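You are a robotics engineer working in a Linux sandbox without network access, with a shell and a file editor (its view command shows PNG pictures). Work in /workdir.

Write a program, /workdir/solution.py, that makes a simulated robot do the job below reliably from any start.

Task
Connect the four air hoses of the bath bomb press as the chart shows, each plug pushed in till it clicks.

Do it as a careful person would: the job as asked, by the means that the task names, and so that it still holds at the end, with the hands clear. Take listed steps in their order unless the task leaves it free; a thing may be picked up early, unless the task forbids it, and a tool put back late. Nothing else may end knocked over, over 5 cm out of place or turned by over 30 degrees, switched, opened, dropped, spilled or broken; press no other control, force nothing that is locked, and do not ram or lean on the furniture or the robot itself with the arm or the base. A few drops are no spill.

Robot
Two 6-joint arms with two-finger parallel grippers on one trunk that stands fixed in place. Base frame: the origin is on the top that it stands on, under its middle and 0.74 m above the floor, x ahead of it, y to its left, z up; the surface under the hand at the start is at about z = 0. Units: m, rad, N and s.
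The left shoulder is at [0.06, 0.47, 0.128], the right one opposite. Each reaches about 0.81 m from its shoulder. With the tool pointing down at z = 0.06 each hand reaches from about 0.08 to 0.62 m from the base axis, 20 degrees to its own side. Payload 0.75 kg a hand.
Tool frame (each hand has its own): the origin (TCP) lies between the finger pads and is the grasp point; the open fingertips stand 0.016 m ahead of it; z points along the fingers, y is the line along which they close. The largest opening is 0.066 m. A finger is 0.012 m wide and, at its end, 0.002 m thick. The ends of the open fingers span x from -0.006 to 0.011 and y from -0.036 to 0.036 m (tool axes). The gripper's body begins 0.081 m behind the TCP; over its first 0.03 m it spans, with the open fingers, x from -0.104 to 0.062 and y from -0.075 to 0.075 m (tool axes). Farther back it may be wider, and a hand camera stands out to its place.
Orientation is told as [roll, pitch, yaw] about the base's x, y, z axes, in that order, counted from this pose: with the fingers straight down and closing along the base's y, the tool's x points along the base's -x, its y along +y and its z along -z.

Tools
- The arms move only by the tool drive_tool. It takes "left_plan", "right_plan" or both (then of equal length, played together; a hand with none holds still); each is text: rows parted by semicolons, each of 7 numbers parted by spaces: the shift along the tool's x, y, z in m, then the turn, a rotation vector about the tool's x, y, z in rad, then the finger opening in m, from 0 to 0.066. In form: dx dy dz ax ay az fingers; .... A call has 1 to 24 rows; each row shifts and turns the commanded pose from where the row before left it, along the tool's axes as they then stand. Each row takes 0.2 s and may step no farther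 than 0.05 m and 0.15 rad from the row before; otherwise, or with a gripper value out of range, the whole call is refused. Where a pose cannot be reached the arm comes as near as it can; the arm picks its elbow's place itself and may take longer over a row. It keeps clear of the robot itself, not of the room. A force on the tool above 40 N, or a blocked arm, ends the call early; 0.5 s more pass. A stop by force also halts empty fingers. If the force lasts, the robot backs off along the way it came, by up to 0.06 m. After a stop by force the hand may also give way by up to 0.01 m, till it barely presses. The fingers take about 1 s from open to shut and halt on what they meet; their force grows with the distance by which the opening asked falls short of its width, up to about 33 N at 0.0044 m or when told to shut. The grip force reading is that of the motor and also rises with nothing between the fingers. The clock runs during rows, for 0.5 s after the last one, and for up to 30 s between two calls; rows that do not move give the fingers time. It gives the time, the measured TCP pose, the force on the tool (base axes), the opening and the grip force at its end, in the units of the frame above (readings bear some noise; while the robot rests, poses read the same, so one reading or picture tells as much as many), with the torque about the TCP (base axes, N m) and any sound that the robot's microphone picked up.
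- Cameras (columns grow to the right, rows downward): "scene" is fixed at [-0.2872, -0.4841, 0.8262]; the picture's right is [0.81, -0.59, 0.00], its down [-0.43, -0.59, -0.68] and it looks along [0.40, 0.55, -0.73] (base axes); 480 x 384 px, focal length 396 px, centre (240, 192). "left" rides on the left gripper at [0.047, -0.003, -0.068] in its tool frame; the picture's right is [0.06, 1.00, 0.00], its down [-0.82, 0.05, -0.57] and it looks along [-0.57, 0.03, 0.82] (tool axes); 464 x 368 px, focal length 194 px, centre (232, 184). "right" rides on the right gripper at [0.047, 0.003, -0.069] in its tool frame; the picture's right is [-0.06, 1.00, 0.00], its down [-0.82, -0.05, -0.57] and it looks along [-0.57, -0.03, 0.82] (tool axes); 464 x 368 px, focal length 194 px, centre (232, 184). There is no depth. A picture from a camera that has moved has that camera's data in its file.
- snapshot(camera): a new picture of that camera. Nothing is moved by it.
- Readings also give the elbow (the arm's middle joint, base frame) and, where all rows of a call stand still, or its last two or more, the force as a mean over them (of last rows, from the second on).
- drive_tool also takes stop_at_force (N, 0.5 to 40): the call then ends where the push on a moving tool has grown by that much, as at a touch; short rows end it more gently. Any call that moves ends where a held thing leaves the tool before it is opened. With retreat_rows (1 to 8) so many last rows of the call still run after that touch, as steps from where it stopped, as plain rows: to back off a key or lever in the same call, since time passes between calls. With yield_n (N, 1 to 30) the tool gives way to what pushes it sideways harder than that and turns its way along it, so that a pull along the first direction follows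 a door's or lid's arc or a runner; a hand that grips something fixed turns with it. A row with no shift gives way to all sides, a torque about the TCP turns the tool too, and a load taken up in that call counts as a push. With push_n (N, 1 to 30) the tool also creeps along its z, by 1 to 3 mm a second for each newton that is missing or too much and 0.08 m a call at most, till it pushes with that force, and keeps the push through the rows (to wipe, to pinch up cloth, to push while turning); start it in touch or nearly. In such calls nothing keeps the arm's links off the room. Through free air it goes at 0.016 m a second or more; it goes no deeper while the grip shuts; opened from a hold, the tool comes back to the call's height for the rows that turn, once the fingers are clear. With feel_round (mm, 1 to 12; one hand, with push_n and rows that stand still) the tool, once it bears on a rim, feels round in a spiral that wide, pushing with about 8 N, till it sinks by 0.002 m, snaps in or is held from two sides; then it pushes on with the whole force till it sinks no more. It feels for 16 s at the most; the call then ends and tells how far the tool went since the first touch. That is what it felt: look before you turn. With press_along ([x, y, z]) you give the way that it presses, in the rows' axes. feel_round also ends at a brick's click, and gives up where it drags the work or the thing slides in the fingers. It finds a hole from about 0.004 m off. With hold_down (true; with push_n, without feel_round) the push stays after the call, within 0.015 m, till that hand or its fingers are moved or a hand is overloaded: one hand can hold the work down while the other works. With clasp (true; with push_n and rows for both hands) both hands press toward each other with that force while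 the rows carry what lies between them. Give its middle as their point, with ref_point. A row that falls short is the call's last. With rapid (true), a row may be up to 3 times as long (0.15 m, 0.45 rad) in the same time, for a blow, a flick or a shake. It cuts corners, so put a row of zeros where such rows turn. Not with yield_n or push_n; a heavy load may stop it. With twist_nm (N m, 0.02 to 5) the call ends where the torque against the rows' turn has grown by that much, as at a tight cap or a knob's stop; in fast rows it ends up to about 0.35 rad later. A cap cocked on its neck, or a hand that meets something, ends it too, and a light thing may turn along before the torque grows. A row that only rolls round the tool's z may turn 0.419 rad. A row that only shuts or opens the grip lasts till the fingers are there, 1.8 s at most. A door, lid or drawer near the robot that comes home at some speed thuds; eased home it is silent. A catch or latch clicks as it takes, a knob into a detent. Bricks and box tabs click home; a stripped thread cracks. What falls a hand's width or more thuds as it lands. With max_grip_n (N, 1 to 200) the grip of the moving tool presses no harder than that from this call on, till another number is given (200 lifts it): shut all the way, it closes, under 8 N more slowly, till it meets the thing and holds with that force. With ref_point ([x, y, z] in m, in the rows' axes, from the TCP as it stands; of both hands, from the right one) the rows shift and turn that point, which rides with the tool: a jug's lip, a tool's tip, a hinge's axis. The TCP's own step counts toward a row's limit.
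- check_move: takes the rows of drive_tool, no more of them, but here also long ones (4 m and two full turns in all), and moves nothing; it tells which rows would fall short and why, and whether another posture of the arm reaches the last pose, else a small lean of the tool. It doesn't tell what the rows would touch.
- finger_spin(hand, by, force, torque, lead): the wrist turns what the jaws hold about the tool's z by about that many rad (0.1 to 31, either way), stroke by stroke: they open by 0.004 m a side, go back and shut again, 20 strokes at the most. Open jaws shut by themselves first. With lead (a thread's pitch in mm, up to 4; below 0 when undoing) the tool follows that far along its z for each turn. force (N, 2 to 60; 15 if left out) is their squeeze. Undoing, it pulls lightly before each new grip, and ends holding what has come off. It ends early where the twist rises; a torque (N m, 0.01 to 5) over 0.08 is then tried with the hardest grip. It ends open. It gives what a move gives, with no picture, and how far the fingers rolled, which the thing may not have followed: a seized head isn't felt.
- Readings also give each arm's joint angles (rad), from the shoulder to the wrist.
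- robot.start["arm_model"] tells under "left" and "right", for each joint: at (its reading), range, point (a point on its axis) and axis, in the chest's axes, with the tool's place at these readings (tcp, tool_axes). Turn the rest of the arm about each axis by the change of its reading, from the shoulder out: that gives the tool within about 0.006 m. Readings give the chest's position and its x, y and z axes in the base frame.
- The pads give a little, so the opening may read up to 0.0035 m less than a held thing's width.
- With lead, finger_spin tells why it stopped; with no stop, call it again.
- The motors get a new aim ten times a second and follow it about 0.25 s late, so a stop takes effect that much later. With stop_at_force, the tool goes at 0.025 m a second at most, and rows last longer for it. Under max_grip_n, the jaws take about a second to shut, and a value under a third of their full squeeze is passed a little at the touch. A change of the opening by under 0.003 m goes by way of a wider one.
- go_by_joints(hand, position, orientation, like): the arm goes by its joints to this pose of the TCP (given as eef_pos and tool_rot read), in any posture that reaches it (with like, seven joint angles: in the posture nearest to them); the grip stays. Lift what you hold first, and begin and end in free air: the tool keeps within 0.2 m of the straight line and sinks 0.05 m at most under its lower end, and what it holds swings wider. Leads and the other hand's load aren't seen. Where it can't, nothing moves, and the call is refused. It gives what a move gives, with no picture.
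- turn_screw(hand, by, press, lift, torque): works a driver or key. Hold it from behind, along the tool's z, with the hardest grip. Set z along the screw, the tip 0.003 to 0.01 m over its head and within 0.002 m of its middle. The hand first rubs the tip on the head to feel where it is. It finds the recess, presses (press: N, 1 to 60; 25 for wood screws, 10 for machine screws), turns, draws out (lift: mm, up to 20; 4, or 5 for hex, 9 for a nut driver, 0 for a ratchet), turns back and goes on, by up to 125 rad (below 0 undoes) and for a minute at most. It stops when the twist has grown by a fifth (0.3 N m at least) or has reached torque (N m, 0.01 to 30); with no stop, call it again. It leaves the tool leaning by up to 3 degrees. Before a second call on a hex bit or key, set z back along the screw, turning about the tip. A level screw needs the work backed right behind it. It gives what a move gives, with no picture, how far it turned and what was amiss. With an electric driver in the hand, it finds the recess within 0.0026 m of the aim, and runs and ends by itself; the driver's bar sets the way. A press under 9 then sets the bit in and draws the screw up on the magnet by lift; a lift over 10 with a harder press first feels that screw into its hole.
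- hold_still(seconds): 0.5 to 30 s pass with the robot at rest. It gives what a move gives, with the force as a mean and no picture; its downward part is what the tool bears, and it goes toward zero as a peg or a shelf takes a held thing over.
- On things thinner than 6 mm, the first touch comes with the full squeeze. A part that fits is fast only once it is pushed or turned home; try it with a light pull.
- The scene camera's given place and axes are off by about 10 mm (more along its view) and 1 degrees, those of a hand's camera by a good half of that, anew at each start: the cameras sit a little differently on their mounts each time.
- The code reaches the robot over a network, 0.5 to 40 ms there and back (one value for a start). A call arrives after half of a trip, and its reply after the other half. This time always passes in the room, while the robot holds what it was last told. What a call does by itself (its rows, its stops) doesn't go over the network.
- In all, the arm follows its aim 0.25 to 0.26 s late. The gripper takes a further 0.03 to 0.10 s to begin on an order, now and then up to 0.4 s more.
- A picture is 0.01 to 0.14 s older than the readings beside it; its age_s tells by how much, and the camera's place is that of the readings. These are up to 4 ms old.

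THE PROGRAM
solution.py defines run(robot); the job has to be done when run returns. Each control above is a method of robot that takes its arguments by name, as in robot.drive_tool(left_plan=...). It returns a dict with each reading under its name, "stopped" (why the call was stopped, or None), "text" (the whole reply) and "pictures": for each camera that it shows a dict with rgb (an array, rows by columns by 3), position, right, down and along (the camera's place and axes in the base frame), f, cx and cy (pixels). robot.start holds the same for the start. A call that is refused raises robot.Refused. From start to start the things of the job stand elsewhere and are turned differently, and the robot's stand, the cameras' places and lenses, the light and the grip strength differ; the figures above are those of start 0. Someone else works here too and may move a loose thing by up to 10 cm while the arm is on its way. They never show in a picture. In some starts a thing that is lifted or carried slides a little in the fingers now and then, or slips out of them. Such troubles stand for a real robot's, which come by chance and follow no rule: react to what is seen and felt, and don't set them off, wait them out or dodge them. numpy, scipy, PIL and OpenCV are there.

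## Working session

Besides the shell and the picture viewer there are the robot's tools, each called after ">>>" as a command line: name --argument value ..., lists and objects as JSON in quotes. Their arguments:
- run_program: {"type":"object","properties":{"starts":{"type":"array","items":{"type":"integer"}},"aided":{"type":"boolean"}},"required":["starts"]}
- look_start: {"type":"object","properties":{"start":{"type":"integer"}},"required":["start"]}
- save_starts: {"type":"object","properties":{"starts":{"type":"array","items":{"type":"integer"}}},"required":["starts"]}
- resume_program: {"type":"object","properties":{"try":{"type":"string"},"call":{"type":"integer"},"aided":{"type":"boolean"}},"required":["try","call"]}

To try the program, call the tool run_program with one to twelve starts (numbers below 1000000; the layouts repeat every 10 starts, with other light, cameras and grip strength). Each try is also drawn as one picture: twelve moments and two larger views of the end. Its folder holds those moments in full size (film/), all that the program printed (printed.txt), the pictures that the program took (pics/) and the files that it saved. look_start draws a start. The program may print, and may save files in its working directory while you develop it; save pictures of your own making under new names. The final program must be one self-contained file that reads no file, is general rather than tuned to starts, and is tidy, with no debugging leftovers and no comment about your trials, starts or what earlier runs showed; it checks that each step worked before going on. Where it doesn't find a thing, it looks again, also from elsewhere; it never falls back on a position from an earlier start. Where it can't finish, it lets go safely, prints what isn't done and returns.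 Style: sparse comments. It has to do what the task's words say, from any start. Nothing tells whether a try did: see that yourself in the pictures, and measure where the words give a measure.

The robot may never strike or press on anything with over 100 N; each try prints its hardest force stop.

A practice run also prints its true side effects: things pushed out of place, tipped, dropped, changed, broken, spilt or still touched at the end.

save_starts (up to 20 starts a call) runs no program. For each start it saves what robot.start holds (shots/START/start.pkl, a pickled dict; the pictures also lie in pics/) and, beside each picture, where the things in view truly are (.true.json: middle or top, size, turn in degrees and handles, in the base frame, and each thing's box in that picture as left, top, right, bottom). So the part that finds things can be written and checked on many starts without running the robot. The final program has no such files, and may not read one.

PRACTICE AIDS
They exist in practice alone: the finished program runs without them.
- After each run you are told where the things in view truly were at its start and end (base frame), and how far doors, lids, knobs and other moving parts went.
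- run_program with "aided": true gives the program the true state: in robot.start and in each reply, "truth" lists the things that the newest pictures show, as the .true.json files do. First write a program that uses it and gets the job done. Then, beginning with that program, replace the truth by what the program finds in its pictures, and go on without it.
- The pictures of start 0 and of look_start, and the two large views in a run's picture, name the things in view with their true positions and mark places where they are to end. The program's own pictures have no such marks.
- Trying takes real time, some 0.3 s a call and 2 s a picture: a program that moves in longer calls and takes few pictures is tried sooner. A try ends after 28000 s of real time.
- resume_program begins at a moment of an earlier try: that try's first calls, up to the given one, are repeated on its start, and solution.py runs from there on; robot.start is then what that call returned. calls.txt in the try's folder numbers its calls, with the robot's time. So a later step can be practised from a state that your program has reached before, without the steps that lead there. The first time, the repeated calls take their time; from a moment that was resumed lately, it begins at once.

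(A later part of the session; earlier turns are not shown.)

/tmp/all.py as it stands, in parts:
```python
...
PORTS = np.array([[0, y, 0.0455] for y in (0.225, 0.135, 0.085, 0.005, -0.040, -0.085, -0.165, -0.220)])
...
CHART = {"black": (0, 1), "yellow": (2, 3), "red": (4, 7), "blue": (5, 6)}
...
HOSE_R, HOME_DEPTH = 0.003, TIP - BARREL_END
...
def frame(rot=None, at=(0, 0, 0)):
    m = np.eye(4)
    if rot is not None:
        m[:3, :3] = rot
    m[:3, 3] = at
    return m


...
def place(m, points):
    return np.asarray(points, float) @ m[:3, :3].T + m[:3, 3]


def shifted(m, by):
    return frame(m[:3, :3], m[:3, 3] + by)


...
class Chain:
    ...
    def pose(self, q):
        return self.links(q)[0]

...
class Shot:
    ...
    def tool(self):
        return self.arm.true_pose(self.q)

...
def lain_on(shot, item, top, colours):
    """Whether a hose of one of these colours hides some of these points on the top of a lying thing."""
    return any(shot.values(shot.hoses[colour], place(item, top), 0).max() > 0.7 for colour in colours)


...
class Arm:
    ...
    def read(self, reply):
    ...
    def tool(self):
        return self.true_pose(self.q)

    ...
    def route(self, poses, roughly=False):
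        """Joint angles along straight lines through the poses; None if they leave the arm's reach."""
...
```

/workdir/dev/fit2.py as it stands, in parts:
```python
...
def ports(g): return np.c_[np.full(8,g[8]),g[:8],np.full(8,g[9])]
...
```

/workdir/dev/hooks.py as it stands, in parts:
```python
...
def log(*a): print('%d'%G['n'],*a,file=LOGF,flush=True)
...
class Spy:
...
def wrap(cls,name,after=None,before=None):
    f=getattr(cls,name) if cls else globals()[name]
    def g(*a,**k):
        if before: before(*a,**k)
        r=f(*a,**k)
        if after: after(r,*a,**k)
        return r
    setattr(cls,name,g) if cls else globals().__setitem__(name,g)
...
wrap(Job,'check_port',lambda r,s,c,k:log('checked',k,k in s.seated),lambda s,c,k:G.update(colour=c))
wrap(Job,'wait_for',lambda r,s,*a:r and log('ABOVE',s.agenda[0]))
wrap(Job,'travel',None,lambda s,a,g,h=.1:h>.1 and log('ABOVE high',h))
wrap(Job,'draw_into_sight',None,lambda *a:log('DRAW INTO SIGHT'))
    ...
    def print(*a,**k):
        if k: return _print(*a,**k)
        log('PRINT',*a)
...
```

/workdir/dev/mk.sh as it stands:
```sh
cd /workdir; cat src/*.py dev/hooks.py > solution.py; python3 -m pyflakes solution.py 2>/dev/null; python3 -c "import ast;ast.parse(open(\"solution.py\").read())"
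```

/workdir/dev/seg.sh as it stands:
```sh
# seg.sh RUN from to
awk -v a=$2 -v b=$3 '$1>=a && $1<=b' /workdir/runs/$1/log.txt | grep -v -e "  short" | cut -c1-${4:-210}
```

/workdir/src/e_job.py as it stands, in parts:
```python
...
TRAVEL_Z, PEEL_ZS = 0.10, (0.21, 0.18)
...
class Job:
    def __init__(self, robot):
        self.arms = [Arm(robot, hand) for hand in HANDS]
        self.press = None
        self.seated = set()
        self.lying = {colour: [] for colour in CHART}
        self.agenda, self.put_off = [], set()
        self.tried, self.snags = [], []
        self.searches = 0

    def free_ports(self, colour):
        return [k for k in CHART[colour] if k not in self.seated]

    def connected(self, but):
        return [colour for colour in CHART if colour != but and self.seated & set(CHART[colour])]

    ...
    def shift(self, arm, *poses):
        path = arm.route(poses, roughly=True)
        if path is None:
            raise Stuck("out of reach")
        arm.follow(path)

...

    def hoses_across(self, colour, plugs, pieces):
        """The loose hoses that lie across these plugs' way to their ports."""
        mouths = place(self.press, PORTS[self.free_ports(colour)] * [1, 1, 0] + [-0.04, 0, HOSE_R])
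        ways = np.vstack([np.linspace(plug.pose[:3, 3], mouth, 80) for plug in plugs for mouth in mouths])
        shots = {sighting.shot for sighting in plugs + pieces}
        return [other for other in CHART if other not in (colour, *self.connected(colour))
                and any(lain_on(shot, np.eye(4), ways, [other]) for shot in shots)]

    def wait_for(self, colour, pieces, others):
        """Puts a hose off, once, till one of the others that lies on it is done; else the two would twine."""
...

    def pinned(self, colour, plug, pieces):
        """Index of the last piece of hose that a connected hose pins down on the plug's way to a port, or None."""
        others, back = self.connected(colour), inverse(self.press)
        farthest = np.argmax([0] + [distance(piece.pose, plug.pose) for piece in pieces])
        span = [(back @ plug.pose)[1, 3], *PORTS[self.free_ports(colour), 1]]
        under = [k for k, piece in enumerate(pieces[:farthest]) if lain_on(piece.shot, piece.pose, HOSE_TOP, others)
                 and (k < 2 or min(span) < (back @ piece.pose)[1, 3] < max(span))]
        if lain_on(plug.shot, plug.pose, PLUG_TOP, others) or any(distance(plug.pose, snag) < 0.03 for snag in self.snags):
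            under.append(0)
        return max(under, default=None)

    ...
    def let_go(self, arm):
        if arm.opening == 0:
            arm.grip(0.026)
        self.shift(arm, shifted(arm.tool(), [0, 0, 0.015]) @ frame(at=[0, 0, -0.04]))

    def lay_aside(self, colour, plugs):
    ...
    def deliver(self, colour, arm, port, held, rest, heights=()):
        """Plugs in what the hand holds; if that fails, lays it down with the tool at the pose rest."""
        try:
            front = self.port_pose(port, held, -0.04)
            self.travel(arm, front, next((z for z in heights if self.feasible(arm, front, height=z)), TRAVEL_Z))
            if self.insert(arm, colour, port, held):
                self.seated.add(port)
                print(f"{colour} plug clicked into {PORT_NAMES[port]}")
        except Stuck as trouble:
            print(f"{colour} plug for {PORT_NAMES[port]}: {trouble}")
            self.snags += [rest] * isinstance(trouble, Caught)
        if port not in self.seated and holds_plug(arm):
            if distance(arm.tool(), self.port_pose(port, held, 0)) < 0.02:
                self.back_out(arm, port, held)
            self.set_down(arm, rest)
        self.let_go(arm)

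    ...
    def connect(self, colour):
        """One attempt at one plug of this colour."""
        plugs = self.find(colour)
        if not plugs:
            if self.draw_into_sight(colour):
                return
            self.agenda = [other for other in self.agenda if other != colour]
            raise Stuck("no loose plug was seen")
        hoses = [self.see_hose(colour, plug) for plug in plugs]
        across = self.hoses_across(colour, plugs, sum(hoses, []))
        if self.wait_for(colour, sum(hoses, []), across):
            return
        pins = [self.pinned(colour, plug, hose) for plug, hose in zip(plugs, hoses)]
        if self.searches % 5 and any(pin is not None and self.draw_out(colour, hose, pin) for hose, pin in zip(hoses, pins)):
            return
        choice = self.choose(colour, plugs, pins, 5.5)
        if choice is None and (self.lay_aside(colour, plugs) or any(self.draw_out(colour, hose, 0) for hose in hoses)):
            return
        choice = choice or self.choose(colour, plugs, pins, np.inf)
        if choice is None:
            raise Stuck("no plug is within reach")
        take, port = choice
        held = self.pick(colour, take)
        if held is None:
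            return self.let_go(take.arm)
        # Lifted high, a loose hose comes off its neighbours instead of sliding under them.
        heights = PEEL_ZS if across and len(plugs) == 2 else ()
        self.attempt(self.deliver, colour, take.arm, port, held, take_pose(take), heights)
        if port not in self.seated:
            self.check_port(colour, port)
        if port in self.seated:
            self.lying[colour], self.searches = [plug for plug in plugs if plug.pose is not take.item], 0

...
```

View /workdir/dev/a.png

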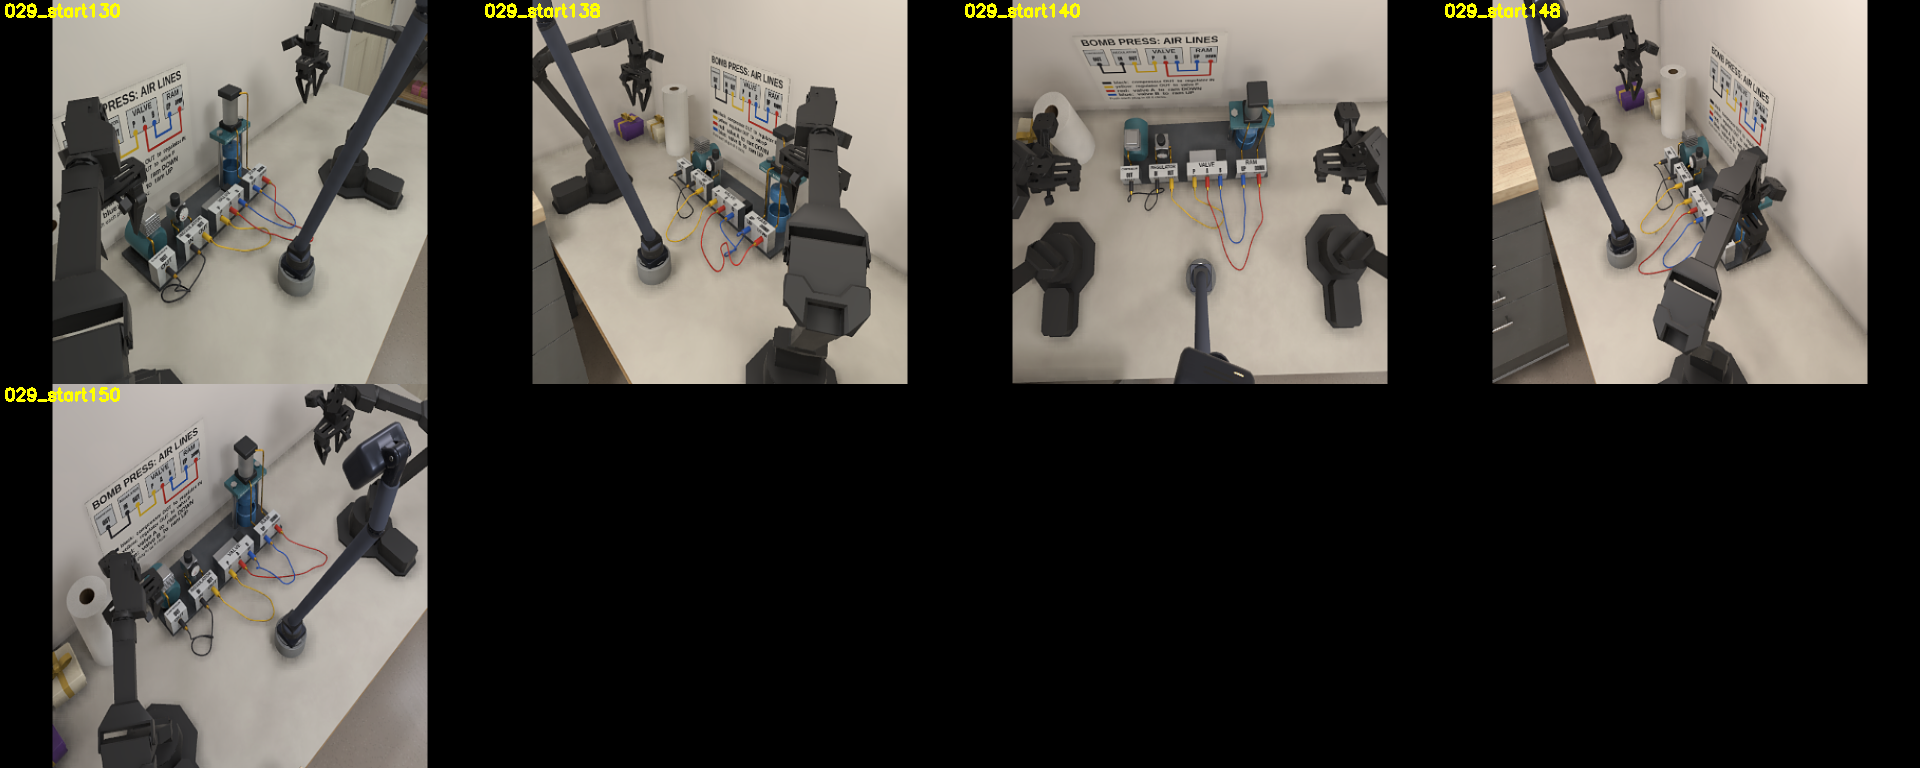

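```bash
cd /workdir; bash dev/seg.sh 029_start130 182 201 200; echo; bash dev/seg.sh 028_start125 302 327 200; echo; bash dev/seg.sh 028_start124 207 262 200 | grep -v creep
```

```text
182 find #36 yellow ['0.96(192.0 -6.0 7.4 y82 p0.0)', '0.93(156.0 1.5 7.4 y75 p0.0)'] []
182   pinned None 20 (192.0 -6.0 7.4 y82 p0.0)
182   pinned None 19 (156.0 1.5 7.4 y75 p0.0)
184 choose ('left', '(192.0 -6.0 7.4 y82 p0.0)', -10, 3)
184 take left (192.0 -6.0 7.4 y82 p0.0) -10 25 plug 3.1
186   fit #37 (193.1 -2.7 6.2 y82 p1.1) 0.98 []
186   room 0.08 [3. 0.] 31.2
188     creep [-0.5  1.8 -5.4  0.9  0.   0.1] [ 1.5 -3.3 -3. ]
189   fit #38 (193.1 -2.8 6.6 y81 p1.0) 0.97 []
190     creep [-0.2  0.6 -1.5  0.1 -0.   0.1] [-0.4 -1.6  3. ]
191   fit #39 (193.1 -2.7 6.6 y81 p0.8) 0.96 []
192     creep [-0.2 -0.5 -0.1  0.1 -0.   0. ] [-0.5  0.9  5.3]
193 pick (x5.7 y-0.0 z12.1 tilt24.3 yaw0.0) 0.0139 [-0.3  3.8  5.2]
194     guarded 40 243.0 [[-4.3, 16.2, -2.5]]
194 STOPPED stopped in row 5 (left hand): the held thing left the tool; the commanded pose is now the measured one
194 PRINT yellow plug for valve P: stopped in row 5 (left hand): the held thing left the tool; the commanded pose is now the measured one
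195 PRINT yellow stuck: out of reach
198 checked 3 False
201 find #41 yellow ['1.00(189.0 1.5 7.4 y82 p0.0)', '0.86(153.0 0.0 7.4 y82 p0.0)'] []

302 find #56 blue ['1.00(181.5 22.5 7.4 y-90 p0.0)', '0.96(118.5 30.0 7.4 y-105 p0.0)'] []
309   pinned None 16 (181.5 22.5 7.4 y-90 p0.0)
309   pinned None 19 (118.5 30.0 7.4 y-105 p0.0)
313 choose ('right', '(118.5 30.0 7.4 y-105 p0.0)', 30, 6)
313 take right (118.5 30.0 7.4 y-105 p0.0) 30 25 plug 5.5
315   fit #59 (118.6 27.2 7.9 y-107 p1.8) 0.84 []
315   room 0.00 [0. 0.] 40.2
317     creep [ 0.2 -0.6 -2.7 -0.2 -0.1  0.1] [ 1.7 10.7 -2. ]
318   fit #60 (118.4 28.0 9.4 y-106 p0.5) 0.85 []
321     creep [-1.1  0.6  4.6  0.5 -0.2  0. ] [ 1.  -2.9  0.5]
322   fit #61 (118.4 28.1 9.3 y-106 p0.6) 0.86 []
324     creep [-0.5  1.2  7.3  0.5  0.1  0.1] [ -2.1 -18.5  -0.5]
324 pick None 0.0405 [ -2.1 -18.5  -0.5]
324 PRINT blue stuck: out of reach
327 find #62 blue ['1.00(181.5 21.0 7.4 y-90 p0.0)', '0.98(117.0 30.0 7.4 y-105 p0.0)'] []

207 find #40 red ['1.00(66.0 -55.5 7.4 y90 p0.0)'] []
207   pinned None 21 (66.0 -55.5 7.4 y90 p0.0)
216 choose ('right', '(66.0 -55.5 7.4 y90 p0.0)', 20, 4)
216 take right (66.0 -55.5 7.4 y90 p0.0) 20 25 plug 4.8
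218   fit #41 (67.5 -54.8 6.6 y89 p1.3) 0.98 []
218   room 0.05 [3. 0.] 35.2
220   fit #42 (67.6 -55.0 7.2 y89 p0.7) 0.96 []
223   fit #43 (67.6 -54.8 7.1 y89 p0.8) 0.96 []
225 pick (x6.2 y0.0 z12.4 tilt24.2 yaw-0.0) 0.0138 [-0.7  0.8  4.3]
226     guarded 19 314.4 [[-0.2, 2.0, 3.1]]
228   fit #44 (x7.1 y-0.2 z15.6 tilt7.3 yaw-0.9) from (x6.2 y0.0 z12.4 tilt24.2 yaw-0.0) (274.8 -52.5 39.5 y-4 p16.5) 0.86 []
228   port [ 0.7 -0.  -0.4]
228   held (x7.1 y-0.2 z15.6 tilt7.3 yaw-0.9) LEANT 8
230   at mouth [-3.7  0.7 -0.  -0.2 -0.1  0.3]
232     bear [ 0.7  1.6 -0.5  0.1  0.1  0.1] [-4.6 -0.5  0.9]
233     bear [ 1.   2.  -0.4  0.3  0.2 -0. ] [-5.9  4.   0.2]
234     bear [ 1.   1.9 -0.6  0.3  0.2 -0. ] [-5.3  7.  -1.4]
235     bear [ 2.3 -0.9 -4.1 -0.  -0.1  0.2] [-5.1 10.  -5. ]
236   pushed False
240   fit #45 (x7.3 y-0.2 z16.2 tilt-2.4 yaw-0.4) from (x7.1 y-0.2 z15.6 tilt7.3 yaw-0.9) (275.3 -53.5 43.2 y-3 p9.7) 0.93 []
240   port [ 0.8 -0.2 -0.7]
240 PRINT red plug for valve A: the plug sits badly in the fingers
243     guarded 19 344.7 [[0.5, 2.1, 3.4]]
244 set down (66.8 -57.8 20.8 y110 p25.0) 0.0138
249 checked 4 False
252 find #47 red ['1.00(73.5 -43.5 7.4 y90 p0.0)'] []
255   pinned None 23 (73.5 -43.5 7.4 y90 p0.0)
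```

```bash
cd /workdir; python3 - <<'E'
def sub(p,pairs):
    s=open(p).read()
    for a,b in pairs:
        assert s.count(a)==1,(a,s.count(a))
        s=s.replace(a,b)
    open(p,'w').write(s)
s=open('src/e_job.py').read()
old=s[s.index('    def hoses_across('):s.index('    def pinned(')]
sub('src/e_job.py',[
(old,'''    def way_is_crossed(self, colour, plugs, pieces):
        """Whether a loose hose lies across these plugs' way to their ports."""
        mouths = place(self.press, PORTS[self.free_ports(colour)] * [1, 1, 0] + [-0.04, 0, HOSE_R])
        ways = np.vstack([np.linspace(plug.pose[:3, 3], mouth, 80) for plug in plugs for mouth in mouths])
        loose = [other for other in CHART if other not in (colour, *self.connected(colour))]
        return any(lain_on(shot, np.eye(4), ways, loose) for shot in {sighting.shot for sighting in plugs + pieces})

'''),
('''        self.agenda, self.put_off = [], set()
        self.tried, self.snags = [], []
''','''        self.agenda, self.tried, self.snags = [], [], []
'''),
('''        across = self.hoses_across(colour, plugs, sum(hoses, []))
        if self.wait_for(colour, sum(hoses, []), across):
            return
''','''        # Lifted high, a loose hose comes off its neighbours instead of sliding under them.
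        heights = PEEL_ZS if len(plugs) == 2 and self.way_is_crossed(colour, plugs, sum(hoses, [])) else ()
'''),
('''        # Lifted high, a loose hose comes off its neighbours instead of sliding under them.
        heights = PEEL_ZS if across and len(plugs) == 2 else ()
''',''),
('''        self.shift(arm, shifted(arm.tool(), [0, 0, 0.015]) @ frame(at=[0, 0, -0.04]))
''','''        back = shifted(arm.tool(), [0, 0, 0.015]) @ frame(at=[0, 0, -0.04])
        self.shift(arm, back if arm.route([back], roughly=True) else shifted(arm.tool(), [0, 0, 0.035]))
'''),
('''        except Stuck as trouble:
            print(*arguments''','''        except (Stuck, ValueError) as trouble:
            print(*arguments'''),
])
sub('dev/hooks.py',[("wrap(Job,'wait_for',lambda r,s,*a:r and log('ABOVE',s.agenda[0]))\n","")])
E
cat src/*.py > /tmp/clean.py; python3 -m pyflakes /tmp/clean.py; awk 'length>120{print FILENAME":"FNR": "length": "$0}' src/*.py; python3 - <<'E'
import re,ast
s=open('/tmp/clean.py').read();t=ast.parse(s)
names=set()
for n in ast.walk(t):
    if isinstance(n,(ast.FunctionDef,ast.ClassDef)): names.add(n.name)
for n in t.body:
    if isinstance(n,ast.Assign):
        for m in ast.walk(n.targets[0]):
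            if isinstance(m,ast.Name): names.add(m.id)
print([n for n in names if len(re.findall(r'\b'+n+r'\b',s))<2])
E
```

```text
src/c_plug.py:94: 121:     beside = look(paint, [(x, y, 0) for y in (-0.0105, 0.0105) for x in (-0.01, 0, 0.01)], 0.5).reshape(-1, 2, 3).mean(2)
src/c_plug.py:95: 121:     shoulders = look(paint, [(x, y, np.sign(x) * 0.6) for x in (-0.0185, 0.018) for y in (-0.0068, 0.0068)], 0.5).mean(1)
src/d_arm.py:122: 121:         return np.linalg.norm(np.abs(np.linalg.pinv(self.chain.jacobian(q)[1].T)[:3]) @ (self.STICTION * self.STIFFNESS))
src/e_job.py:105: 129:                 and self.feasible(take.arm, shifted(grasp, [*0.008 * inward, -0.007])) and self.feasible(take.arm, grasp, *then))
src/e_job.py:138: 121:             for x, y, z, yaw, tilt in ((0.17, 0.2, 0.2, -15, 35), (0.2, 0.22, 0.1, -20, 35), (0.19, 0.13, 0.13, -15, 45),
src/e_job.py:225: 128:         for slide, sink, tip in itertools.product((-0.007, 0, 0.007), (-0.003, 0.003), (-0.25, 0, 0.25)) if share < 0.8 else ():
src/e_job.py:242: 128:             x = robust_fit(lambda v: edge_misses(shot, shifted(camera, -v), edges) / 0.5, x, [0.001, 0.003, 0.002], scale=reach)
src/e_job.py:261: 123:         if lain_on(plug.shot, plug.pose, PLUG_TOP, others) or any(distance(plug.pose, snag) < 0.03 for snag in self.snags):
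src/e_job.py:328: 127:         for x, y, yaw in itertools.product(np.arange(-0.22, -0.07, 0.035), np.arange(-0.36, 0.33, 0.04), range(-180, 180, 30)):
src/e_job.py:344: 124:         seen = [p.pose for p in self.loose_plugs(shot, colour, take.item[:3, 3]) if p.pose[:3, 0] @ take.item[:3, 0] > 0.85]
src/e_job.py:406: 127:         takes = sorted(((take, plug.pose) for plug in plugs for take in self.all_takes(colour, plug)), key=lambda t: t[0].cost)
src/e_job.py:434: 122:                     cost = take.cost + abs(angle) / 40 - 30 * past - 10 * np.linalg.norm(out) - 4 * take.arm.side * end[1]
src/e_job.py:456: 127:         for port, (back, aside) in itertools.product(self.seated & set(CHART[colour]), ((0.13, 0), (0.1, 0.07), (0.1, -0.07))):
src/e_job.py:579: 125:         if self.searches % 5 and any(pin is not None and self.draw_out(colour, hose, pin) for hose, pin in zip(hoses, pins)):
['run', 'HOLE_R', 'BLOCK_TOP']
python3.13: No module named pyflakes
```

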